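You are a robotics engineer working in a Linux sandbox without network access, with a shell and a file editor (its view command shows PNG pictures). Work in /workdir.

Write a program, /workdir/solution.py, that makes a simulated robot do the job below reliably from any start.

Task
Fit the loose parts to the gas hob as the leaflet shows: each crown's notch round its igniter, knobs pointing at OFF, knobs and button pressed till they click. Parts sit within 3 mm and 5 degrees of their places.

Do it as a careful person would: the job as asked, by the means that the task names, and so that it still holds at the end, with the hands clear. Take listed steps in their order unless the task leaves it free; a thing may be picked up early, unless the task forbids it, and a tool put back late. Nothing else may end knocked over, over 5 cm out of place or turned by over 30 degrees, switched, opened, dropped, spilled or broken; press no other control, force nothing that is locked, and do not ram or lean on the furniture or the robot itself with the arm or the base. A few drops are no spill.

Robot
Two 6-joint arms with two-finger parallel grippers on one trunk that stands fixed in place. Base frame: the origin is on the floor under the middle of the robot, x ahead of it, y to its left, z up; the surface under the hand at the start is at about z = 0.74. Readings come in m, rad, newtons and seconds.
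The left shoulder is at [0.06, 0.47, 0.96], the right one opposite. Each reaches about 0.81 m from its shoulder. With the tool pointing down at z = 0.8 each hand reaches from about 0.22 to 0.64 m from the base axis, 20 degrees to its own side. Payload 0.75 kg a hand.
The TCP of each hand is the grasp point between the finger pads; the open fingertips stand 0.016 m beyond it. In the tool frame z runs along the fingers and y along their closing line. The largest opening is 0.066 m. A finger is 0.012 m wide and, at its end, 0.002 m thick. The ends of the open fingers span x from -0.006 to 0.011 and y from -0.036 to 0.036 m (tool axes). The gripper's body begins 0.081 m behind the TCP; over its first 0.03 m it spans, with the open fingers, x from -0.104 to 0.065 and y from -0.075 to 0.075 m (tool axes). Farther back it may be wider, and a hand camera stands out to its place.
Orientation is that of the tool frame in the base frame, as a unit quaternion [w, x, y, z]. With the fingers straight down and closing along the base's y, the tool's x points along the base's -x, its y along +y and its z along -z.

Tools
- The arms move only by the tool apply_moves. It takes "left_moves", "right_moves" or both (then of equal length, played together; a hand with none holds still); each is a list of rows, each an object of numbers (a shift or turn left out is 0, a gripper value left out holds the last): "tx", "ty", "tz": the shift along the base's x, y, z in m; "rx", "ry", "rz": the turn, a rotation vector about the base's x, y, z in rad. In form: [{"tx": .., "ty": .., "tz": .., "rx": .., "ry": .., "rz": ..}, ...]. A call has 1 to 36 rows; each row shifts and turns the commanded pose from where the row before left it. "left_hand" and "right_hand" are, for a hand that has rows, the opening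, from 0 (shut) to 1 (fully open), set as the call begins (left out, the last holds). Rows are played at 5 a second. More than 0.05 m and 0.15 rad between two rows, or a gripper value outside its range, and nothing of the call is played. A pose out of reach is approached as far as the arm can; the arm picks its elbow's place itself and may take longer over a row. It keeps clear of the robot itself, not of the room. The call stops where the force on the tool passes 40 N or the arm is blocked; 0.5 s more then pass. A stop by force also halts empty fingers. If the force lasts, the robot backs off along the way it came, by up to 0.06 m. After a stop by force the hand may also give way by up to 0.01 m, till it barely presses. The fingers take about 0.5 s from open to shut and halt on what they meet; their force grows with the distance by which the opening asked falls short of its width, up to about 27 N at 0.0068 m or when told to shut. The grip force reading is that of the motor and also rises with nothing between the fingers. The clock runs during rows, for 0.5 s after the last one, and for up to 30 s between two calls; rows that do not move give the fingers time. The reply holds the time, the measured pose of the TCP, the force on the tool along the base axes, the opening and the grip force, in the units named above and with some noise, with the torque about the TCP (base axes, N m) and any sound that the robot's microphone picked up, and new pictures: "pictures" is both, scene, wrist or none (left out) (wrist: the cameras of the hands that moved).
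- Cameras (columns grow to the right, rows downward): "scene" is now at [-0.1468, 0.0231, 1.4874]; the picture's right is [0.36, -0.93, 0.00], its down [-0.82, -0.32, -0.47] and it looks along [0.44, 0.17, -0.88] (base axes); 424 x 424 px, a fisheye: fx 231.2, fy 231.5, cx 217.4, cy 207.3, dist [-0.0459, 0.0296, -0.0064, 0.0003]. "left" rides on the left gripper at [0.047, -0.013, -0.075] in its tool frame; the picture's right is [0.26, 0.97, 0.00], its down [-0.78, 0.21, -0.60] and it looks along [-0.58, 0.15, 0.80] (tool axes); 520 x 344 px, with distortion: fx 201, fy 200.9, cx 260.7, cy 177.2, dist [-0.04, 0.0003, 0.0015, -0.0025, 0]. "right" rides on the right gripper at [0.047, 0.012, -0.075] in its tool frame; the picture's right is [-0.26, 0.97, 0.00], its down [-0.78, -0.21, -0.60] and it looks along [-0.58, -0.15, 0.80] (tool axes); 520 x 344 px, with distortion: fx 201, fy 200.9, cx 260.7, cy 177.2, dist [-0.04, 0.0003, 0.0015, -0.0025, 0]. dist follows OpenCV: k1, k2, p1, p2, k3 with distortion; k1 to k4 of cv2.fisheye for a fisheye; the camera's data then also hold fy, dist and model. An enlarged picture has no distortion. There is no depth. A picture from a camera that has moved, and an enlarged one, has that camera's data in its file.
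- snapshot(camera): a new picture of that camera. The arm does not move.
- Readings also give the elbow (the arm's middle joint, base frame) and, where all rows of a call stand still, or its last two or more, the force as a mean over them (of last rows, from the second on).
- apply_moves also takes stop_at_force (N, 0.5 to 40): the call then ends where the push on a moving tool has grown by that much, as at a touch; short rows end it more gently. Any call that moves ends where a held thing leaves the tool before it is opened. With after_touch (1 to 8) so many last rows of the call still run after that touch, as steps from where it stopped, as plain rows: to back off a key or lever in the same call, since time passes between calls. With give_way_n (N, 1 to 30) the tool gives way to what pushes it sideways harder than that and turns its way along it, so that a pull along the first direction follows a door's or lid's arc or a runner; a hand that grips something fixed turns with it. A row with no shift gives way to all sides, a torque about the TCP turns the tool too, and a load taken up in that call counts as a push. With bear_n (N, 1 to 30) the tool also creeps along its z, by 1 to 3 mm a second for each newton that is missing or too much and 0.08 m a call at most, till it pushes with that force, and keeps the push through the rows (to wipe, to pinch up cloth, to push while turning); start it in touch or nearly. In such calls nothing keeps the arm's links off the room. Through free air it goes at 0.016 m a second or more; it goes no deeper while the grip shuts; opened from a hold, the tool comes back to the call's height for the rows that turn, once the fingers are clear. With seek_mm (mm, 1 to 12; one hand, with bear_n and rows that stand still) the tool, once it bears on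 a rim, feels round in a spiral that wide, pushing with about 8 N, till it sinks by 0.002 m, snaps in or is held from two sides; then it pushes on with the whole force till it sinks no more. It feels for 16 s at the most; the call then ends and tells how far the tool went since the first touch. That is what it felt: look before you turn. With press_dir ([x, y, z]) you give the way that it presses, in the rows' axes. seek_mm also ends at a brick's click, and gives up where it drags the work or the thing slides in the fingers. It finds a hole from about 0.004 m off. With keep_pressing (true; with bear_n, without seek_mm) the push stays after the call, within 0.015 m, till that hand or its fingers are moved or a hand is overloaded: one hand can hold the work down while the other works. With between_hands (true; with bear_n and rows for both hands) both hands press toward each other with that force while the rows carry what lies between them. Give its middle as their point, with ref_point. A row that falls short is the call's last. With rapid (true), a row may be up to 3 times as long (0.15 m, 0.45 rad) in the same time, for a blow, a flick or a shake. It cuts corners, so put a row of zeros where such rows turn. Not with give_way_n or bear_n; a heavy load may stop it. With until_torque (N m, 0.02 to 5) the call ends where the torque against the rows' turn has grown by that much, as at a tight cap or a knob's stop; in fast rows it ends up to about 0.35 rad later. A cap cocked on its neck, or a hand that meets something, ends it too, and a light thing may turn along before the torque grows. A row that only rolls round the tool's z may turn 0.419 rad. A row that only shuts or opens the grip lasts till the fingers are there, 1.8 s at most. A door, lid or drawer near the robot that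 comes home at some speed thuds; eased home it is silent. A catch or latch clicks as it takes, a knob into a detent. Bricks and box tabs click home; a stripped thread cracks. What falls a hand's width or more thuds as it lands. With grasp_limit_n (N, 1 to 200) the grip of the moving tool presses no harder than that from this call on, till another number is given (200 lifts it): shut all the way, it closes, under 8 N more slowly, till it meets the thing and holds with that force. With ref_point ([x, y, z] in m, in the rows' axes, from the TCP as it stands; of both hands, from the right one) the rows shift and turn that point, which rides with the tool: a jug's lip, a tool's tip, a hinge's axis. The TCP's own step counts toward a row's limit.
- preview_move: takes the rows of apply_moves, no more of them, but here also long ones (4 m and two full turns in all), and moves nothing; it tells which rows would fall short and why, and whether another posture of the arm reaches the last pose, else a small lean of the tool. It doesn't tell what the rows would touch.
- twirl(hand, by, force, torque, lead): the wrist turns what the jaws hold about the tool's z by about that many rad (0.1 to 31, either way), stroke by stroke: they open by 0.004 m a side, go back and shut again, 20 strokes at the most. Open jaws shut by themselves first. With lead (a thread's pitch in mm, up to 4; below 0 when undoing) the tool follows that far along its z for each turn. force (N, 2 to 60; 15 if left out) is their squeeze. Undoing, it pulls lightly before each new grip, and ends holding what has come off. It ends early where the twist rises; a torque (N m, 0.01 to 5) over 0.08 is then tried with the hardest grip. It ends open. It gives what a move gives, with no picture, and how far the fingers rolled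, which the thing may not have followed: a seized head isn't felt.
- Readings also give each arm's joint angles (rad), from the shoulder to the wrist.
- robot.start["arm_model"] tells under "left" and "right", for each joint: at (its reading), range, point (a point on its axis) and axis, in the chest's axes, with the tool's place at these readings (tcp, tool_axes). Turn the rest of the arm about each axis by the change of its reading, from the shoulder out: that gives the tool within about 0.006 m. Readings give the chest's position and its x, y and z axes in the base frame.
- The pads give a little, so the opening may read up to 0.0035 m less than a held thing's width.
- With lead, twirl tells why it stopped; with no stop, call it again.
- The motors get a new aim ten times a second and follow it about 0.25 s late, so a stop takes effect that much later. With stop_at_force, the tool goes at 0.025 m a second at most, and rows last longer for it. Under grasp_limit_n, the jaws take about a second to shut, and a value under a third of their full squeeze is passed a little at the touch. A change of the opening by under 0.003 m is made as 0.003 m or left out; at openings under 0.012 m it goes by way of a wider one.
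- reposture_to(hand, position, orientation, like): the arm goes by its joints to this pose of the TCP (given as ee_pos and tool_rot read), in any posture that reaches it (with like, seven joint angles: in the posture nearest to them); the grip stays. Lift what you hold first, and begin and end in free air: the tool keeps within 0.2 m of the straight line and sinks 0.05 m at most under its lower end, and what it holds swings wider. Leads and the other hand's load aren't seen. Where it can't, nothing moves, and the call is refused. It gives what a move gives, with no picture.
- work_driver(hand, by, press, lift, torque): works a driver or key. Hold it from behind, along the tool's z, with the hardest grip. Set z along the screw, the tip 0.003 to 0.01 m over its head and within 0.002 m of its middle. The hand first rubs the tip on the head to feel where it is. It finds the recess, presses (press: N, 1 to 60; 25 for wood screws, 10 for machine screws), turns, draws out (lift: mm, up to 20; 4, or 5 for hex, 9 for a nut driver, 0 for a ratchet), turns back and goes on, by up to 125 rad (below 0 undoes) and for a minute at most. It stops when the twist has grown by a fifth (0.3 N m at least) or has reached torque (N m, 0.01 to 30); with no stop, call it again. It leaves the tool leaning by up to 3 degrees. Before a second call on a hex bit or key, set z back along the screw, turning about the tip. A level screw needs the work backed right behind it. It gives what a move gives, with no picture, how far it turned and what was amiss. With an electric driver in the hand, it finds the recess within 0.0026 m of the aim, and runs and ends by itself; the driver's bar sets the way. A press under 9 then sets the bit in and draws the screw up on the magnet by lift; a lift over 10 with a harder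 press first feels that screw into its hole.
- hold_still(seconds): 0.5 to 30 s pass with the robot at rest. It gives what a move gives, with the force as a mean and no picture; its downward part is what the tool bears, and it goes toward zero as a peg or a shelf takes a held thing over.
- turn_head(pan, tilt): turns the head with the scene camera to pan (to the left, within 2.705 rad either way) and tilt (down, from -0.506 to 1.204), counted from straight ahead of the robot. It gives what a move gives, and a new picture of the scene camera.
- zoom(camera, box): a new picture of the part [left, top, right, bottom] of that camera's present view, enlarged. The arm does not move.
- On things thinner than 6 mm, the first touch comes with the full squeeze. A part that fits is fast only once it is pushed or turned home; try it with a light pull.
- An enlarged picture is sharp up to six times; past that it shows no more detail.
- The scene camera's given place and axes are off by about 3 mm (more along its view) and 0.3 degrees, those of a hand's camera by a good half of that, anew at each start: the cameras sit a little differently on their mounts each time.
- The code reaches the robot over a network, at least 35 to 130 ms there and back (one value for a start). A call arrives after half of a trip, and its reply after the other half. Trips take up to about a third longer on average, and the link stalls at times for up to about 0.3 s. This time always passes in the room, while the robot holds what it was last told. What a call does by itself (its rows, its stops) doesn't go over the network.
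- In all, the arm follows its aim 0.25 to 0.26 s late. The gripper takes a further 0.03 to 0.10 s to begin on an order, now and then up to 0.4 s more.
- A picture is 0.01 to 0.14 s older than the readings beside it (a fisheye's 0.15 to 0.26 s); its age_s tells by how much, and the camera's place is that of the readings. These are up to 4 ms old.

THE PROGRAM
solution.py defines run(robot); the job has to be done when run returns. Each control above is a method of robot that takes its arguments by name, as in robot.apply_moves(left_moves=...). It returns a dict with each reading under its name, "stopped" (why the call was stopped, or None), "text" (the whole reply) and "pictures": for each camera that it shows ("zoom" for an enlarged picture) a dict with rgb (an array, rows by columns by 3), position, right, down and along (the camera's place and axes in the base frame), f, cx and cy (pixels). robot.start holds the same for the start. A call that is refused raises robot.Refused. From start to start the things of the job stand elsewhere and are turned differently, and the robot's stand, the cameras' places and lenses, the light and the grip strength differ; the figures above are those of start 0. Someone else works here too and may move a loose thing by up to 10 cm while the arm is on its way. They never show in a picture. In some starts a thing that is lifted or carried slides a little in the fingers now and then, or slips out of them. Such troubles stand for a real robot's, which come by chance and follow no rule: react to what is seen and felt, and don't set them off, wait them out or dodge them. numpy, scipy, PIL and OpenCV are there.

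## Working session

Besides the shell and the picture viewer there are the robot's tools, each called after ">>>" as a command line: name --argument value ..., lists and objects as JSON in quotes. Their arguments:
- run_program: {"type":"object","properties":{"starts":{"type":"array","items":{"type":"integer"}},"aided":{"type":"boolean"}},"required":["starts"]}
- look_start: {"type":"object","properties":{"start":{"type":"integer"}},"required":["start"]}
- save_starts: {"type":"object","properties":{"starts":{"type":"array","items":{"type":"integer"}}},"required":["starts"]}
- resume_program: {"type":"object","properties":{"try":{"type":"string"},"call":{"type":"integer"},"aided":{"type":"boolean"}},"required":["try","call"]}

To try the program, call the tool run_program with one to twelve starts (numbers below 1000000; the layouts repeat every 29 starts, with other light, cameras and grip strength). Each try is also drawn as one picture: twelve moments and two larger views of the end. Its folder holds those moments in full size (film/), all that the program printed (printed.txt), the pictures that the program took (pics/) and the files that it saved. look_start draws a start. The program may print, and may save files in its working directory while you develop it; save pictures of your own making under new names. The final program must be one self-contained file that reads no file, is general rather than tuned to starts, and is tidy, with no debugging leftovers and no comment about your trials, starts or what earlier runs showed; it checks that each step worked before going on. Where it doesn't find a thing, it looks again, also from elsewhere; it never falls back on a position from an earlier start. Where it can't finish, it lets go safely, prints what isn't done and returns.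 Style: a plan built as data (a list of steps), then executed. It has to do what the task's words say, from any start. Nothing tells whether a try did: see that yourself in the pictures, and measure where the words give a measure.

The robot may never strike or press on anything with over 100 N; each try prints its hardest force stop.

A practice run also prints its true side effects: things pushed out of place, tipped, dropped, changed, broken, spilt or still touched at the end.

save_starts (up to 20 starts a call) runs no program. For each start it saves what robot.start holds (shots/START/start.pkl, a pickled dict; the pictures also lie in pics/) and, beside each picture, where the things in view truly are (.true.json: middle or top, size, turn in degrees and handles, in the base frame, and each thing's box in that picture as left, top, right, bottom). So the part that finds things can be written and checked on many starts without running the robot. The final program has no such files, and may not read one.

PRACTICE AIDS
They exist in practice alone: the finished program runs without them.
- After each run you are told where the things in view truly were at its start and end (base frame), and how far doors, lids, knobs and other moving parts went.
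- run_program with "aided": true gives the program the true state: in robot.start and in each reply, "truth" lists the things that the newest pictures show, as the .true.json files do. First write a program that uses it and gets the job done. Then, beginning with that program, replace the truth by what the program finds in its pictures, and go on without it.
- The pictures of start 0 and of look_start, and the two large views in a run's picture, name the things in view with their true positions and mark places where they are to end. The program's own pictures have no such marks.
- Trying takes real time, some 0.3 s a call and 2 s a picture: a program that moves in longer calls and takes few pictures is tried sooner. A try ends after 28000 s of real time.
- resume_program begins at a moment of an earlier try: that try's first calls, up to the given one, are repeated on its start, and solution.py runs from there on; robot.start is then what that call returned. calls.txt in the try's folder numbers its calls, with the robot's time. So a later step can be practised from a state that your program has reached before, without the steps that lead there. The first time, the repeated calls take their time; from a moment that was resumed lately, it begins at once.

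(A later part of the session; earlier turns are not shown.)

```bash
cd /workdir; cat src/d_gripper.py src/e_arm.py src/f_hob.py src/g_parts.py
```

```text
# ---------------------------------------------------------------- gripper

WIDEST = 0.066
DOWN = np.diag([-1.0, 1.0, -1.0])
PAD = mm(3.5, 0, 8)       # the point between the finger pads that is put on a part's hold
TILTS = np.array([-30, -20, -10, 0, 8, 16, 24, 32, 40, 47]) * DEG
# Corners of one finger in the tool frame, with y counted from its tip's inner face.
TIP_FRONT = np.array([8.6, -0.1, 15.4]) * MM
TIP_BACK = np.array([-1.0, -0.1, 15.4]) * MM
TIP_OUTER = np.array([8.6, 2.3, 15.4]) * MM
SPINE = np.array([14.5, 15.0, -14.0]) * MM
HEEL = np.array([-18.6, 4.7, -34.0]) * MM
FINGER_BLOCKS = [
    np.array([TIP_FRONT, TIP_BACK, TIP_OUTER, [-0.001, 0.0023, 0.0154], [0.021, 0.005, -0.044],
              [0.021, 0.028, -0.044], [-0.027, 0.0055, -0.054], [-0.027, 0.028, -0.054]]),
    np.array([[x, y, z] for x, z in [(20, -37), (28, -42), (31, -50), (28, -58), (-27, -54), (-27, -62)]
              for y in (5.5, 29)]) * MM,
    np.array([[x, y, z] for x in (-22, 22) for y in (3, 31) for z in (-56, -74)]) * MM,
]


def tool_rotation(yaw, tilt=0.0):
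    """Fingers down, leaning by tilt toward the direction yaw and closing across it."""
    return about_z(yaw) @ about_y(-tilt) @ DOWN


def on_finger(points, side, opening):
    return (np.asarray(points) + [0, opening / 2, 0]) * [1, side, 1]


def finger_shape(opening):
    shape = Shape()
    for side in (1, -1):
        front, back, outer, spine, heel = on_finger(
            [TIP_FRONT, TIP_BACK, TIP_OUTER, SPINE, HEEL], side, opening)
        shape.line(0.9 * front + 0.1 * back, 0.1 * front + 0.9 * back, [0, -side, 1], DARK, step=MM)
        shape.line(0.95 * outer + 0.05 * spine, spine, [1, 0, 1], DARK, step=1.5 * MM)
        shape.line(0.97 * back + 0.03 * heel, heel, [0, -side, 0], DARK, step=2 * MM)
    return shape


def finger_blocks(opening):
    return [on_finger(block, side, opening) for side in (1, -1) for block in FINGER_BLOCKS]


def hand_points(opening):
    """Points that outline the hand in the tool frame, and the grade of clearance that each needs."""
    finger = []
    for z in (15.4, 11, 6, 0, -7, -15, -24, -34, -45, -57, -68):
        back = 15.4 - z
        across = (-32, 32) if z < -40 else (-2 - 0.37 * back, 9 + 0.22 * back)
        finger.append(box(across, (0, min(2.3 + 0.43 * back, 30)), (z, z), 4)[::4])
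    fingers = [on_finger(np.vstack(finger), side, opening) for side in (1, -1)]
    body = [box((-22, 22), (-75, 0), (-70, -95), 4), box((-22, 22), (0, 75), (-70, -95), 4),
            box((35, 66), (-25, 25), (-69, -91), 4), box((-115, -40), (-24, 24), (-88, -135), 4),
            box((-38, 38), (-38, 38), (-95, -230), 4)]
    points = np.vstack(fingers + body)
    return points, np.digitize(-points[:, 2], mm(5, 40))


# ------------------------------------------------------------- kinematics

TURNING = [0, 1, 3, 4, 5, 6]


class Kinematics:
    """A six-joint arm with a spherical wrist, from the robot's own description."""

    def __init__(self, model, chest):
        self.limits = np.array(model["range"])[TURNING]
        self.axes = unit(np.array(model["axis"], float)[TURNING])
        self.points = np.array(model["point"])[TURNING] + chest
        self.tool = pose(np.array(model["tcp"]) + chest,
                         Rotation.from_matrix(np.array(model["tool_axes"]).T).as_matrix())
        self.tool, self.axes, self.points = self._chain(-np.array(model["at"])[TURNING])
        self.signs = np.sign(self.axes.sum(axis=1))
        self.shoulder = self.points[1]
        self.upper = (self.points[2] - self.shoulder)[[0, 2]]
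        self.forearm = self.points[4, 2] - self.points[2, 2]
        self.hand = self.tool[2, 3] - self.points[4, 2]

    def _chain(self, joints):
        frame, axes, points = np.eye(4), [], []
        for axis, point, rotation in zip(self.axes, self.points, turn(self.axes * joints[:, None])):
            axes.append(frame[:3, :3] @ axis)
            points.append(carry(frame, point))
            frame = frame @ pose(point - rotation @ point, rotation)
        return frame @ self.tool, np.array(axes), np.array(points)

    def forward(self, joints):
        """The tool's pose and its Jacobian."""
        tool, axes, points = self._chain(joints)
        return tool, np.c_[np.cross(axes, tool[:3, 3] - points), axes].T

    def solve(self, tools):
        """Elbow-up joints for tool poses, and how much reach is left (below 0: too far)."""
        rotations = tools[..., :3, :3] @ self.tool[:3, :3].T
        wrist = tools[..., :3, 3] - self.hand * rotations[..., 2] - self.shoulder
        waist = np.arctan2(wrist[..., 1], wrist[..., 0])
        upper, span = norm(self.upper), norm(wrist)
        cosine = (span ** 2 - upper ** 2 - self.forearm ** 2) / (2 * upper * self.forearm)
        bend = np.arccos(np.clip(cosine, -1, 1))
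        slope = (np.arctan2(norm(wrist[..., :2]), wrist[..., 2])
                 - np.arctan2(self.forearm * np.sin(bend), upper + self.forearm * np.cos(bend)))
        offset = np.arctan2(*self.upper)
        forearm = Rotation.from_euler("ZY", np.stack([waist, slope + bend], axis=-1)).as_matrix()
        m = np.swapaxes(forearm, -1, -2) @ rotations
        joints = np.stack([waist, slope - offset, bend + offset,
                           np.arctan2(m[..., 1, 2], m[..., 0, 2]),
                           np.arccos(np.clip(m[..., 2, 2], -1, 1)),
                           np.arctan2(m[..., 2, 1], -m[..., 2, 0])], axis=-1)
        return joints * self.signs, upper + self.forearm - span


# ---------------------------------------------------------------- the hob
# Its frame lies in the middle of the plate's top, with x toward the back.

TABLE = 0.74
HOB_HEIGHT = 43 * MM
HOB_HALF = np.array([184.6, 239.6]) * MM
BASE_HEIGHT = 7.4 * MM
SOCKET_SPAN = 49.5 * MM


@dataclass(frozen=True, eq=False)
class Burner:
    name: str
    size: str
    centre: np.ndarray
    outer: float
    bore: float
    igniter: float


BURNERS = [
    Burner("front", "small", mm(-88, 60, 0), *mm(32.6, 13.8, 26)),
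    Burner("rear left", "medium", mm(88, 145, 0), *mm(39.5, 20.7, 33)),
    Burner("rear right", "medium", mm(88, -135, 0), *mm(39.5, 20.7, 33)),
]
SPINDLES = {"right": mm(-138, -195, 0), "middle": mm(-138, -140, 0), "left": mm(-138, -85, 0)}
SPARK_STEM = mm(-55, -195, 0)


def hob_shape():
    shape = Shape()
    for burner in BURNERS:
        centre = burner.centre
        shape.circle(centre + mm(0, 0, 6.9), burner.outer, ANY, 0.5, slope=(1, 0))
        shape.circle(centre + mm(0, 0, 5.4), burner.bore, DARK, slope=(-1, 0), step=2 * MM)
        shape.circle(centre + mm(0, 0, -0.7), burner.bore + 0.2 * MM, DARK, step=2 * MM)
        shape.ring(centre, BASE_HEIGHT, burner.outer, burner.bore)
        shape.ring(centre + [-burner.igniter, 0, BASE_HEIGHT], *mm(16, 3))
        for side in itertools.product((1, -1), (1, -1), (0,)):
            socket = centre + SOCKET_SPAN * np.array(side)
            shape.circle(socket + mm(0, 0, 3.2), 9.3 * MM, DARK, slope=(1, 0))
            shape.circle(socket, 9.15 * MM, DARK, slope=(-1, 0))
    for centre in [*SPINDLES.values(), SPARK_STEM]:
        shape.circle(centre + mm(0, 0, 2.2), 10.8 * MM, DARK, slope=(1, 0), step=2 * MM)
        shape.circle(centre, 10.95 * MM, DARK, slope=(-1, 0), step=2 * MM)
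        shape.ring(centre, *mm(20, 4))
    for centre in SPINDLES.values():
        shape.circle(centre + mm(24, 0, 0), 2 * MM, DARK, 0.5)
    corners = np.c_[HOB_HALF * [[1, 1], [-1, 1], [-1, -1], [1, -1]], np.full(4, -1.8 * MM)]
    for start, end in zip(corners, np.roll(corners, -1, axis=0)):
        outward = unit(np.cross(end - start, UP))
        shape.line(start, end, outward, ANY, 0.5, facing=-outward, step=8 * MM)
    return shape


def hob_posts():
    """What stands up from the plate: x, y, radius and height."""
    posts = [np.r_[centre[:2], mm(4, 15)] for centre in [*SPINDLES.values(), SPARK_STEM]]
    for burner in BURNERS:
        posts.append(np.r_[burner.centre[:2], burner.outer, BASE_HEIGHT])
        posts.append(np.r_[burner.centre[:2] - [burner.igniter, 0], mm(4, 25)])
    return posts


HOB_SHAPE = hob_shape()


# -------------------------------------------------------------- the parts
# A part's frame lies in the middle of its foot; x points to its notch, its pointer or one of its bars.


class Kind:
    """What is known of a kind of part. Lengths are given in mm."""

    period = 0.0          # the turn after which it looks the same; 0 for a round part
    clear_mark = 0.4      # how clearly its mark has to show to be trusted
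    least_mark = 1.0      # and how much of it
    clicks = False

    def __init__(self, name, radius, height, level, width, hold):
        self.name = name
        self.radius, self.height, self.level, self.width, self.hold = mm(radius, height, level, width, hold)
        self.approach, self.release = np.minimum(self.width + mm(20, 12), WIDEST)
        self.outline, self.mark, self.gaps = Shape(), Shape(), Shape()
        self.blocks = [drum(radius, 0, height)]
        self.posts = [np.r_[0, 0, self.radius, self.height]]

    @cached_property
    def shape(self):
        shape = Shape()
        shape.include(self.outline, np.eye(4))
        shape.include(self.mark, np.eye(4))
        return shape

    @cached_property
    def grasps(self):
        """Tool poses in the part's frame, by their turn about the part and by their tilt."""
        tools = [pose(hold - rotation @ PAD, rotation) for hold, rotation in self.holds()]
        return np.array([[pose(rotation=about_z(yaw)) @ tool for tool in tools] for yaw in self.turns()])

    def holds(self):
        return [(self.hold * UP, tool_rotation(0, tilt)) for tilt in TILTS]

    def turns(self):
        return np.arange(24) * 15 * DEG

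    def stands_out(self, picture, place):
        """The colour of the part's top less that of what lies round it."""
        colours = []
        for radius in (0.6 * self.radius / MM, 1.2 * self.radius / MM + 4):
            pixels = picture.pixels(carry(place, drum(radius, self.height / MM, self.height / MM)))
            seen = picture.sample(pixels[None])[0][picture.shows(pixels)]
            colours.append(np.median(seen, axis=0) if len(seen) else np.zeros(3))
        return colours[0] - colours[1]

    def looks_right(self, picture, fit, mark):
        return fit.matched > 0.55


class Crown(Kind):
    period = 2 * np.pi

    def __init__(self, size, body):
        super().__init__(f"{size} crown", body + 7.5, 23, 22.5, 2 * body, 21.5)
        top, rim = mm(0, 0, 22.5), mm(0, 0, 8.65)
        self.outline.circle(top, (body - 0.9) * MM, slope=(1, 0), step=2 * MM)
        self.outline.circle(top, (body - 0.3) * MM, ANY, 0.5, slope=(-1, 0), step=2 * MM)
        self.outline.circle(top, (body - 12.2) * MM, slope=(-1, 0), step=2 * MM)
        self.outline.circle(top, (body - 12.8) * MM, ANY, 0.7, slope=(1, 0), step=2 * MM)
        self.outline.circle(rim, self.radius, step=2 * MM)
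        self.outline.ring(mm(0, 0, 7), *mm(15.5, body - 0.5, body - 12.5))
        for side in (1, -1):
            self.mark.line(mm(body + 0.6, side * 5.8, 11.3), mm(body + 6, side * 7.0, 9.3), [0, -side, 0], step=0.7 * MM)
        self.gaps.circle(rim, self.radius, ANY, 0.3, arc=np.array([-5, 5]) * MM / self.radius)
        self.blocks = [drum(body + 7.5, 7, 9), drum(body, 7, 23)]
        self.posts = [mm(0, 0, body + 7.5, 10), mm(0, 0, body, 23)]


class Cap(Kind):
    def __init__(self, size, radius):
        super().__init__(f"{size} cap", radius, 12, 10, 2 * radius, 10.5)
        self.outline.circle(mm(0, 0, 6.3), self.radius, slope=(-1, 0), step=2 * MM)
        self.outline.circle(mm(0, 0, 8.3), self.radius, slope=(1, 0), step=2 * MM)
        self.outline.circle(mm(0, 0, 12), self.radius - 3 * MM, ANY, 0.3, slope=(-1, -0.5), step=2 * MM)
        self.blocks = [drum(radius, 6, 11)]

    def looks_right(self, picture, fit, mark):
        brighter, warmer, _ = self.stands_out(picture, fit.place)
        return fit.matched > 0.5 and (brighter < -0.3 or (brighter < 0 and warmer < -0.1))


class Support(Kind):
    period = np.pi / 2
    least_mark = 0.25

    def __init__(self):
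        super().__init__("pan support", 74.5, 46, 12, 6, 43.5)
        for radius, shade, side in ((71.5, DARK, 1), (65.7, LIGHT, -1)):
            self.outline.circle(mm(0, 0, 15.2), radius * MM, shade, slope=(side, 0))
            self.outline.circle(mm(0, 0, 8.5), radius * MM, shade, slope=(-side, 0))
        bar = Shape()
        for start, end, outward in [((24, 2.7), (68, 2.7), (0, 1, 0)), ((24, -2.7), (68, -2.7), (0, -1, 0)),
                                    ((21.9, -1.5), (21.9, 1.5), (-1, 0, 0))]:
            bar.line(mm(*start, 44.5), mm(*end, 44.5), outward, DARK, facing=-np.array(outward), step=2 * MM)
            bar.line(mm(*start, 36.7), mm(*end, 36.7), outward, DARK, facing=outward, step=2 * MM)
        self.blocks, self.posts = [], []
        for angle in np.arange(4) * np.pi / 2:
            place = pose(rotation=about_z(angle))
            self.mark.include(bar, place)
            self.blocks += [carry(place, box((22, 74), (-3, 3), (36, 46))), carry(place, box((63, 74), (-4, 4), (0, 46)))]
            self.posts += [np.r_[about_z(angle)[:2, 0] * r, mm(4, 46)] for r in mm(*range(25, 75, 5))]
        for angle in np.arange(16) * np.pi / 8:
            self.blocks.append(box((64.5, 71.5), (-14, 14), (8, 15)) @ about_z(angle).T)
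        self.posts += [np.r_[about_z(angle)[:2, 0] * 68.5 * MM, mm(4, 16)] for angle in np.arange(72) * 5 * DEG]

    def holds(self):
        return [([along, 0, self.hold], tool_rotation(yaw, tilt))
                for along in mm(30, 54) for yaw in (0, np.pi) for tilt in TILTS]

    def turns(self):
        return np.arange(4) * np.pi / 2

    def looks_right(self, picture, fit, mark):
        return fit.matched > 0.5 and mark > self.clear_mark


class Knob(Kind):
    period = 2 * np.pi
    clear_mark = 0.75
    clicks = True

    def __init__(self):
        super().__init__("knob", 18, 24, 22.4, 36, 12)
        self.outline.circle(mm(0, 0, 22.4), 16.4 * MM, step=1.5 * MM)
        self.outline.circle(mm(0, 0, 12.3), 18 * MM, ANY, 0.3, slope=(-1, -0.15), step=1.5 * MM)
        self.outline.circle(mm(0, 0, 0), 18 * MM, ANY, 0.5, slope=(-1, 0), step=1.5 * MM)
        for side in (1, -1):
            self.mark.line(mm(4.5, side * 1.63, 24.2), mm(13.5, side * 1.63, 24.2), [0, side, 0], LIGHT, step=0.7 * MM)
        self.mark.line(mm(2.85, -1, 24.2), mm(2.85, 1, 24.2), [-1, 0, 0], LIGHT)
        self.blocks = [np.vstack([drum(18, 0, 13), drum(16.4, 23, 23)])]

    def looks_right(self, picture, fit, mark):
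        return fit.matched > 0.5 and mark > self.clear_mark


class Button(Kind):
    clicks = True

    def __init__(self):
        super().__init__("spark button", 9, 16, 14.4, 18, 12)
        self.outline.circle(mm(0, 0, 14.4), 9 * MM, slope=(1, 0), step=MM)
        self.outline.circle(mm(0, 0, 16), 8.1 * MM, ANY, 0.3, slope=(-1, 0), step=MM)
        self.outline.circle(mm(0, 0, 0), 9 * MM, slope=(-1, 0), step=MM)

    def looks_right(self, picture, fit, mark):
        return fit.matched > 0.3 and self.stands_out(picture, fit.place)[2] > 0.12


CROWNS = {"small": Crown("small", 22), "medium": Crown("medium", 29)}
CAPS = {"small": Cap("small", 24), "medium": Cap("medium", 31)}
SUPPORT, KNOB, BUTTON = Support(), Knob(), Button()


def marked_turn(picture, kind, place):
    """The part at this place in the camera's frame, turned to where its mark shows best; and how clearly."""
    eye = inverse(place)[:3, 3]
    marks = np.vstack([kind.mark.rows, kind.gaps.rows])
    weights = np.r_[kind.mark.rows[:, 13], -kind.gaps.rows[:, 13]]
    yaws = np.arange(-kind.period / 2, kind.period / 2, 2 * DEG)
    turns = turn(yaws[:, None] * UP).transpose(0, 2, 1)
    points, outward, facing = (marks[:, k:k + 3] @ turns for k in (0, 6, 9))
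    inner, outer = (picture.pixels(carry(place, points + step * outward)) for step in mm(-1.3, 1.3))
    seen = (picture.shows(inner) & picture.shows(outer) & (np.sum(facing * (eye - points), axis=-1) >= 0)
            & ~kind.outline.hides(points.reshape(-1, 3), eye, 1.0 * MM).reshape(points.shape[:2]))
    clear = np.tanh(contrast(picture.sample(outer) - picture.sample(inner), marks[:, 12]) / 0.2)
    scores = (clear * seen) @ weights / np.maximum(seen @ (1.0 * (weights > 0)), kind.least_mark * np.sum(weights > 0))
    return turned(place, yaws[np.argmax(scores)]), scores.max()


def fit_part(picture, kind, expected, covariance, keep=0):
    """The fit of a part whose turn is not known, and how clearly its mark shows."""
    fit = fit_shape([picture], kind.outline, expected, covariance, keep)
    if not kind.period:
        return fit, 0.0
    place, mark = marked_turn(picture, kind, fit.place)
    expected = turned(expected, heading(inverse(expected) @ place))
    shape = kind.shape if mark > kind.clear_mark else kind.outline
    return refine([picture], shape, place, expected, covariance, (5, 3, 2, 1.5)), mark


def spot(picture, kind, centre, reach, taken):
    """Parts of a kind that stand round centre, away from the taken places: (place, whether its turn shows)."""
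    axes = np.kron(np.eye(2), picture.camera[:3, :3].T)
    covariance = axes @ spread(4 * MM, 0.7 * DEG, 3 * DEG, 3 * MM) @ axes.T
    cell = max(1.2 * MM, kind.radius / 35)
    found, taken = [], list(taken)
    for score, place in search(picture, kind.outline, kind.level, centre, reach, [0.0], cell)[:12]:
        if score < 0.3:
            break
        if any(norm(place[:2, 3] - other[:2]) < 0.8 * other[2] + 0.3 * kind.radius for other in taken):
            continue
        expected = inverse(picture.camera) @ place
        in_view = len(visible_edges(picture, kind.outline, expected))
        if in_view < 0.6 * len(kind.outline.seen_from(inverse(expected)[:3, 3])):
            continue
        fit, mark = fit_part(picture, kind, expected, covariance)
        if kind.looks_right(picture, fit, mark):
            place = upright(picture.camera @ fit.place, centre[2])
            found.append((place, not kind.period or mark > kind.clear_mark))
            taken.append(np.r_[place[:2, 3], kind.radius])
    return found
```

```bash
cd /workdir; cat src/h_arm.py src/i_room.py
```

```text
# ------------------------------------------------------------------- arms

ROW_KEYS = ("tx", "ty", "tz", "rx", "ry", "rz")
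# What the readings may miss: each joint's zero, the arm's place, and a rest that changes with posture.
LASTING_ERRORS = np.r_[np.array([1.2, 0.5, 0.7, 3.5, 3.0, 3.5]) * DEG, mm(10, 10, 10)]
PASSING_ERRORS = np.r_[mm(0.7, 0.7, 0.7), np.full(3, 0.3 * DEG)]
STIFFNESS = np.array([43.0, 265.0, 227.0, 10.0, 37.0, 10.0])      # of the joints, in N m per rad


def lever(arm):
    """Takes a twist about one point to the same motion about a point that far from it."""
    matrix = np.eye(6)
    matrix[:3, 3:] = np.cross(np.eye(3), arm).T
    return matrix


def frame_box(picture, pixels, margin):
    """The box of a picture that holds these pixels, or None."""
    low = np.maximum(pixels.min(axis=0) - margin, 0)
    high = np.minimum(pixels.max(axis=0) + margin, picture.size)
    return [int(v) for v in (*low, *high)] if np.all(high - low > 20) else None


class Link:
    """The robot, with its newest readings."""

    def __init__(self, robot):
        self.robot = robot
        self.readings = robot.start

    def call(self, name, **arguments):
        reply = getattr(self.robot, name)(**arguments)
        if "left_ee_pos" in reply:
            self.readings = reply
        return reply

    def picture(self, camera, box=None):
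        if box is None:
            return Picture(self.call("snapshot", camera=camera)["pictures"][camera])
        return Picture(self.call("zoom", camera=camera, box=box)["pictures"]["zoom"])


class Arm:
    """An arm that is moved by true poses; its camera teaches it the errors of its readings."""

    def __init__(self, link, name):
        self.link, self.name = link, name
        start = link.robot.start
        self.kinematics = Kinematics(start["arm_model"][name], np.array(start["chest position"]))
        self.errors = np.zeros(15)
        self.covariance = np.diag(np.square(np.r_[LASTING_ERRORS, PASSING_ERRORS]))
        self.slack = np.zeros(6)
        self.seen_from = self.reading
        self.lens = Picture(start["pictures"][name])
        self.told_mount = inverse(self.reading) @ self.lens.camera
        self.mount = inverse(fit_shape([self.lens], finger_shape(self.opening), inverse(self.told_mount),
                                       spread(1.5 * MM, 0.15 * DEG)).place)

    @property
    def reading(self):
        w, x, y, z = self.link.readings[f"{self.name}_tool_rot"]
        return pose(self.link.readings[f"{self.name}_ee_pos"], Rotation.from_quat([x, y, z, w]).as_matrix())

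    @property
    def joints(self):
        return self.kinematics.solve(self.reading)[0]

    @property
    def opening(self):
        return self.link.readings[f"{self.name}_grip_width"]

    @property
    def force(self):
        return np.array(self.link.readings[f"{self.name}_ft_force"])

    @property
    def tool(self):
        return self._true(self.reading, self.errors)[0]

    def _true(self, reading, errors):
        """The true pose that goes with a reading, and how it depends on the errors."""
        tool, jacobian = self.kinematics.forward(self.kinematics.solve(reading)[0] + errors[:6])
        return nudged(shifted(tool, errors[6:9]), errors[9:]), np.c_[jacobian, np.eye(6)[:, :3], np.eye(6)]

    def joints_for(self, tools):
        """The joint readings at these true poses, and the reach that is left there."""
        tools = np.array(tools)
        tools[..., :3, 3] -= self.errors[6:9] + self.errors[9:12]
        tools[..., :3, :3] = turn(-self.errors[12:]) @ tools[..., :3, :3]
        joints, reach = self.kinematics.solve(tools)
        return joints - self.errors[:6], reach

    # Seeing

    def look(self, points=None):
        """A picture, enlarged on the points if there are any, whose camera stands where it is believed to be."""
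        box = None
        if points is not None:
            box = frame_box(self.lens, self.lens.pixels(carry(inverse(self.tool @ self.mount), points)), 6)
        picture = self.link.picture(self.name, box)
        picture.reading = picture.camera @ inverse(self.told_mount)
        moved = gap(self.seen_from, picture.reading)
        kept = np.r_[np.ones(9), np.full(6, np.exp(-0.02 - norm(moved[:3]) / 0.2 - norm(moved[3:])))]
        self.errors *= kept
        self.covariance *= np.outer(kept, kept)
        self.covariance[9:, 9:] += np.diag((1 - kept[9:] ** 2) * PASSING_ERRORS ** 2)
        self.seen_from = picture.reading
        picture.camera = self._true(picture.reading, self.errors)[0] @ self.mount
        picture.cover(finger_blocks(self.opening), inverse(self.mount))
        return picture

    def _view(self, reading, errors, place):
        """A place of the room in the camera's frame, and how that depends on the errors."""
        tool, jacobian = self._true(reading, errors)
        camera = tool @ self.mount
        axes = np.kron(np.eye(2), camera[:3, :3].T)
        return inverse(camera) @ place, -axes @ lever(place[:3, 3] - tool[:3, 3]) @ jacobian, axes

    def expect(self, picture, place, doubt):
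        """Where a thing should stand in the camera's frame, and the covariance of that."""
        expected, jacobian, axes = self._view(picture.reading, self.errors, place)
        return expected, jacobian @ self.covariance @ jacobian.T + axes @ doubt @ axes.T

    def learn(self, pictures, place, doubt, fit):
        """Corrects the errors by a fit that began from expect(); gives the thing's place in the room."""
        reading, errors = pictures[0].reading, self.errors
        for _ in range(3):
            expected, jacobian, axes = self._view(reading, errors, place)
            total = jacobian @ self.covariance @ jacobian.T + axes @ doubt @ axes.T
            gain = self.covariance @ jacobian.T @ np.linalg.inv(total)
            errors = self.errors + gain @ (gap(expected, fit.place) + jacobian @ (errors - self.errors))
        self.errors = errors
        self.covariance = self.covariance - gain @ (total - fit.covariance) @ gain.T
        camera = self._true(reading, errors)[0] @ self.mount
        for picture in pictures:
            picture.camera = camera
        return camera @ fit.place

    # Moving

    def _play(self, path, rest=0, opening=None, **options):
        """Plays a path of poses as read, which begins at the present one."""
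        rows = []
        for start, end in zip(path, path[1:]):
            twist = gap(start, end)
            count = int(max(norm(twist[:3]) / 0.04, norm(twist[3:]) / 0.14)) + 1
            rows += [dict(zip(ROW_KEYS, map(float, twist / count)))] * count
        rows += [{"tx": 0.0}] * rest
        if opening is not None:
            options[f"{self.name}_hand"] = float(np.clip(opening / WIDEST, 0, 1))
        for first in range(0, len(rows), 36):
            reply = self.link.call("apply_moves", **{f"{self.name}_moves": rows[first:first + 36]}, **options)
            if reply["stopped"]:
                break
        return reply

    def _band(self):
        """How far each joint's command can change before friction lets the joint follow."""
        wrist = carry(self.reading, [0, 0, -self.kinematics.hand]) - self.kinematics.shoulder
        return np.array([0.003, 0.026 * norm(wrist[:2]), 0.004, 0.001, 0.001, 0.001])

    def follow(self, tools, touching=False, **options):
        """Moves through these true poses, taking up the slack of the joints' friction.

        After a move that ends in touch, the next one begins by easing the push.
        """
        before, band = self.joints, self._band()
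        goals = self.joints_for(tools)[0]
        slack, last, aims = np.clip(self.slack, -band, band), before, [before + self.slack]
        for k, goal in enumerate(goals):
            slack = np.where(np.abs(goal - last) > 0.0015, np.sign(goal - last) * band, slack)
            aims += [last + slack] * (k == 0) + [goal + slack]
            last = goal
        reply = self._play([self.kinematics.forward(aim)[0] for aim in aims], **options)
        moved = self.joints - before
        self.slack = slack + last - self.joints
        if not touching:
            self.slack = np.where((np.abs(moved) > 0.0025) & (len(goals) == 1),
                                  np.sign(moved) * band, np.clip(self.slack, -band, band))
        if reply["stopped"]:
            self.slack = np.zeros(6)
        return reply

    def line(self, tool, step=0.03, **options):
        """Moves straight to a true pose."""
        start = self.tool
        twist = gap(start, tool)
        count = int(max(norm(twist[:3]) / step, norm(twist[3:]) / 0.12)) + 1
        return self.follow([nudged(start, twist * (k + 1) / count) for k in range(count)], **options)

    def settle(self, tool, aside=0.7 * MM, upright=1.5 * MM, tries=6):
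        """Repeats a move till the hand is there; tells whether it is."""
        for attempt in range(tries + 1):
            miss = gap(self.tool, tool)
            if norm(miss[:2]) < aside and abs(miss[2]) < upright and norm(miss[3:]) < 10 * aside:
                return True
            if attempt < tries:
                self.line(tool)
        return False

    def steer(self, point, target, **options):
        """Brings a point of the tool to a near target: up or down by the arm, aside by the wrist, which sticks less."""
        tool = self.tool
        wrist = carry(tool, [0, 0, -self.kinematics.hand])
        swing = turn(np.cross(UP, target - carry(tool, point)) / (carry(tool, point) - wrist)[2])
        tool = pose(wrist - swing @ wrist, swing) @ tool
        return self.line(shifted(tool, target - carry(tool, point)), step=6 * MM, **options)

    def trim(self, point, target, aside, tries=4):
        """Steers a point of the tool till it is right above or below the target."""
        for _ in range(tries):
            present = carry(self.tool, point)
            if norm((target - present)[:2]) < aside:
                return
            self.steer(point, np.r_[target[:2], present[2]])

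    def push(self, point, force):
        """Presses a point of the tool straight down with about this force; the next move eases it again."""
        before = self.joints
        tool, jacobian = self.kinematics.forward(before)
        wound = -force * (lever(tool[:3, :3] @ point) @ jacobian)[2] / STIFFNESS
        wound += np.sign(wound) * np.minimum(self._band(), np.abs(wound))
        aims = np.linspace(before + self.slack, before + wound, 6)
        reply = self._play([self.kinematics.forward(aim)[0] for aim in aims], rest=2)
        self.slack = np.zeros(6) if reply["stopped"] else before + wound - self.joints
        return reply

    def arc(self, start, end):
        """True poses from start to end, with the wrist swinging round the shoulder."""
        ends = []
        for tool in (start, end):
            wrist = carry(tool, [0, 0, -self.kinematics.hand]) - self.kinematics.shoulder
            waist, yaw = np.arctan2(wrist[1], wrist[0]), heading(tool[:3, :3] @ DOWN)
            swing = turn_of(about_z(-yaw) @ tool[:3, :3] @ DOWN)
            ends.append(np.r_[norm(wrist[:2]), waist, tool[2, 3], wrap(yaw - waist), swing])
        change = ends[1] - ends[0]
        travel = norm(change[:3] * [1, max(ends[0][0], ends[1][0]), 1]) + 0.2 * norm(change[4:])
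        count = int(max(travel / 0.032, (abs(change[1] + change[3]) + norm(change[4:])) / 0.12)) + 1
        tools = []
        for share in np.linspace(0, 1, count + 1)[1:]:
            radius, waist, height, yaw, *swing = ends[0] + share * change
            rotation = about_z(waist + yaw) @ turn(swing) @ DOWN
            position = (self.kinematics.shoulder + about_z(waist)[:, 0] * radius
                        + rotation[:, 2] * self.kinematics.hand)
            tools.append(pose([*position[:2], height], rotation))
        return np.array(tools)

    def grip(self, opening):
        return self._play([self.reading], rest=3, opening=opening)


# --------------------------------------------------------------- the room

STAND_FRONT, STAND_TOP = 0.185, 0.83      # the plate that the arms stand on
MAP_CORNER, MAP_CELLS, CELL = np.array([-0.1, -1.0]), (600, 1200), 2 * MM
# Grades of clearance: sideways and upward.
SIDE_ROOM, HEAD_ROOM = mm(2, 5, 10, 20), mm(1, 3, 7, 14)


@dataclass(eq=False)
class Part:
    kind: Kind
    place: np.ndarray
    turn_known: bool
    step: object = None       # the step that it has been fitted for
    failures: list = field(default_factory=list)      # arms and tool rotations that didn't get it


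@dataclass
class Room:
    hob: np.ndarray
    leaflet: tuple            # x of its foot, and y of its two ends
    parts: list = field(default_factory=list)

    def floor(self, point):
        """The height of the table or of the hob's plate under a point."""
        inside = np.all(np.abs(carry(inverse(self.hob), point)[..., :2]) < HOB_HALF, axis=-1)
        return TABLE + HOB_HEIGHT * inside

    def taken(self, but=None):
        return [np.r_[p.place[:2, 3], p.kind.radius] for p in self.parts if p is not but]


class Terrain:
    """The heights of everything that a hand has to keep clear of."""

    def __init__(self, room, without=None):
        heights = np.full(MAP_CELLS, TABLE, np.float32)
        corners = np.c_[HOB_HALF * [[1, 1], [-1, 1], [-1, -1], [1, -1]], np.zeros(4)]
        cv2.fillConvexPoly(heights, np.int32(self.cells(carry(room.hob, corners))[:, ::-1]), room.hob[2, 3])
        posts = [(room.hob, post) for post in hob_posts()]
        posts += [(p.place, post) for p in room.parts if p is not without for post in p.kind.posts]
        tops = [(carry(place, [x, y, height]), radius) for place, (x, y, radius, height) in posts]
        for top, radius in sorted(tops, key=lambda item: item[0][2]):
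            cv2.circle(heights, tuple(int(c) for c in self.cells(top)[::-1]), round(radius / CELL), top[2], -1)
        x, y = (MAP_CORNER[k] + CELL * np.arange(MAP_CELLS[k]) for k in (0, 1))
        foot, right, left = room.leaflet
        ramp = np.minimum(TABLE + 0.02 + (x - foot) / 0.3, TABLE + 0.29) * (x > foot)
        heights = np.maximum(heights, np.outer(ramp, (y > right) & (y < left))).astype(np.float32)
        heights[x < STAND_FRONT] = STAND_TOP
        sizes = 2 * np.rint(SIDE_ROOM / CELL).astype(int) + 1
        self.heights = np.array([cv2.dilate(heights, cv2.getStructuringElement(cv2.MORPH_ELLIPSE, (n, n))) + up
                                 for n, up in zip(sizes, HEAD_ROOM)])

    @staticmethod
    def cells(points):
        return np.clip(np.rint((points[..., :2] - MAP_CORNER) / CELL).astype(int), 0, np.array(MAP_CELLS) - 1)

    def depths(self, places, points, grades):
        """How deep points, carried by each of the places, lie in the clearance of these grades."""
        points = points @ np.swapaxes(places[..., :3, :3], -1, -2) + places[..., None, :3, 3]
        cells = self.cells(points)
        return self.heights[grades, cells[..., 0], cells[..., 1]] - points[..., 2]


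def find_leaflet(picture, hob):
    """The foot of the paper that stands behind the hob: its x and the y of its ends."""
    x = hob[0, 3] + np.arange(0.23, 0.34, 0.004)
    y = hob[1, 3] + np.arange(-0.6, 0.45, 0.004)
    plane = np.stack(np.broadcast_arrays(x[:, None], y, TABLE), axis=-1)
    warmth = picture.sample(picture.locate(plane))[..., 1]
    paper = ndimage.binary_closing(warmth < np.mean(np.percentile(warmth, [10, 90])), np.ones((1, 3)))
    labels, count = ndimage.label(paper)
    for rows, columns in ndimage.find_objects(labels):
        if 0.3 < y[columns.stop - 1] - y[columns.start] < 0.7:
            return x[rows.start] - 0.005, y[columns.start] - 0.025, y[columns.stop - 1] + 0.025
    return x[0], hob[1, 3] - 0.35, hob[1, 3] + 0.35


# --------------------------------------------------------- choosing grasps

RELAY_COST = 1.5
SAG_MARGIN = np.array([0, 0.1, 0, 0, 0, 0])   # the arm's weight takes the shoulder right up to its limit
SIGHT = unit(np.array([-0.3, 0.0, 1.0]))      # a line of sight past the fingers, in the tool's axes


@dataclass
class Leg:
    """One pick and place: the arm, its grasp in the part's frame, and where the part goes."""
    arm: Arm
    part: Part
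    grasp: np.ndarray
    goal: np.ndarray
    final: bool
    cost: float


def posture_costs(arm, tools):
    """How awkward these tool poses are for an arm; infinite where it can't take them."""
    joints, reach = arm.joints_for(tools.reshape(-1, 4, 4))
    limits = arm.kinematics.limits
    spare = (np.minimum(joints - limits[:, 0], limits[:, 1] - joints) + SAG_MARGIN).min(axis=1)
    spare = np.minimum(spare, joints[:, 4] - 0.15)
    cost = 2 * np.exp(-np.maximum(reach, 0) / 0.015) + np.exp(-np.maximum(spare, 0) / 0.2)
    cost += 0.1 * joints[:, 3] ** 2 + 0.02 * joints[:, 5] ** 2
    return np.where((reach > 0.004) & (spare > 0.12), cost, np.inf).reshape(tools.shape[:-2])


def grasp_costs(arm, kind, place, terrain, opening):
    """The cost of each of a kind's grasps on a part at this place."""
    tools = place @ kind.grasps
    raised = tools.copy()
    raised[..., 2, 3] += 0.035
    cost = np.maximum(posture_costs(arm, tools), posture_costs(arm, raised) - 0.5)
    off_centre = norm((kind.grasps @ np.r_[PAD, 1])[..., :2])
    cost += 2 * (1 - tools[..., 2, 2] ** 2) + (off_centre / 0.05) ** 6
    within = np.isfinite(cost)
    points, grades = hand_points(opening)
    tight = terrain.depths(tools[within], points, grades).max(axis=-1)
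    crowded = np.clip(terrain.depths(tools[within], points, grades + 1) / 0.01, 0, 1).sum(axis=-1)
    cost[within] += np.where(tight > 0, 6 + tight / MM, 0) + 0.06 * crowded
    return cost


def relay_spots(arms, room, kind, terrain):
    """Free places on the table or on the plate that lie as near to both arms as can be."""
    x, y = np.meshgrid(room.hob[0, 3] + np.arange(-0.18, 0.12, 0.02), np.arange(-0.3, 0.6, 0.02))
    spots = np.c_[x.ravel(), y.ravel(), np.zeros(x.size)]
    spots[:, 2] = room.floor(spots)
    footprint = np.vstack([drum(radius, 0, 0) for radius in np.linspace(0, kind.radius / MM + 4, 5)])
    places = np.array([pose(spot) for spot in spots])
    free = terrain.depths(places, footprint, 2).max(axis=-1) < HEAD_ROOM[2] + 2 * MM
    free &= np.all(room.floor(spots[:, None] + 1.3 * footprint) == spots[:, 2:], axis=1)
    farther = np.max([norm(spots - arm.kinematics.shoulder) for arm in arms], axis=0)
    return places[[k for k in np.argsort(farther) if free[k]][:40]]


def choose_leg(arms, room, part, seat):
    """The cheapest way to the seat, direct or by way of a free spot; gives its first leg."""
    kind, terrain = part.kind, Terrain(room, without=part)
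    turns, any_turn = kind.turns(), kind.period < 2 * np.pi
    picks, seats, legs = {}, {}, []
    for arm in arms:
        picks[arm] = grasp_costs(arm, kind, part.place, terrain, kind.approach)
        for rotation in [rotation for other, rotation in part.failures if other is arm]:
            picks[arm] += np.exp(2 * (np.sum((part.place @ kind.grasps)[..., :3, :3] * rotation, axis=(2, 3)) - 3))
        cost = 2 * grasp_costs(arm, kind, seat, terrain, kind.release)
        seats[arm] = np.broadcast_to(cost.min(axis=0), cost.shape) if any_turn else cost
        total = picks[arm] + seats[arm]
        k, tilt = np.unravel_index(np.argmin(total), total.shape)
        goal = turned(seat, turns[np.argmin(cost[:, tilt])] - turns[k] if any_turn else 0.0)
        legs.append(Leg(arm, part, kind.grasps[k, tilt], goal, True, total[k, tilt]))
    if min(leg.cost for leg in legs) > RELAY_COST + 0.5:
        sums = (np.arange(len(turns))[:, None] + np.arange(len(turns))) % len(turns)
        for place in relay_spots(arms, room, kind, terrain):
            there = {arm: grasp_costs(arm, kind, place, terrain, kind.approach)[sums] for arm in arms}
            onward = np.min([(there[arm] + seats[arm]).min(axis=(1, 2)) for arm in arms], axis=0)
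            for arm in arms:
                total = there[arm] + picks[arm] + onward[:, None, None] + RELAY_COST
                i, k, tilt = np.unravel_index(np.argmin(total), total.shape)
                legs.append(Leg(arm, part, kind.grasps[k, tilt], turned(place, turns[i]), False, total[i, k, tilt]))
    return min(legs, key=lambda leg: leg.cost)


def viewpoints(arm, terrain, point, distance):
    """Tool poses from which the camera sees a point from this far, steepest first, each from a new side."""
    rotations = np.array([tool_rotation(yaw, tilt) for yaw in np.arange(24) * 15 * DEG for tilt in TILTS])
    sights = rotations @ SIGHT
    eyes = point - distance * sights
    tools = np.array([pose(eye - rotation @ arm.mount[:3, 3], rotation) for eye, rotation in zip(eyes, rotations)])
    cost = posture_costs(arm, tools) + 1.5 * np.arccos(-sights[:, 2]) + 0.1 * np.abs(arm.joints_for(tools)[0][:, 5])
    cost[terrain.depths(tools, hand_points(WIDEST)[0], 3).max(axis=-1) > -0.01] = np.inf
    views = []
    while len(views) < 3 and np.isfinite(cost.min()):
        best = np.argmin(cost)
        views.append((cost[best], tools[best]))
        cost[norm(rotations[:, :, 0] - rotations[best, :, 0]) < 1.0] = np.inf
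    return views
```

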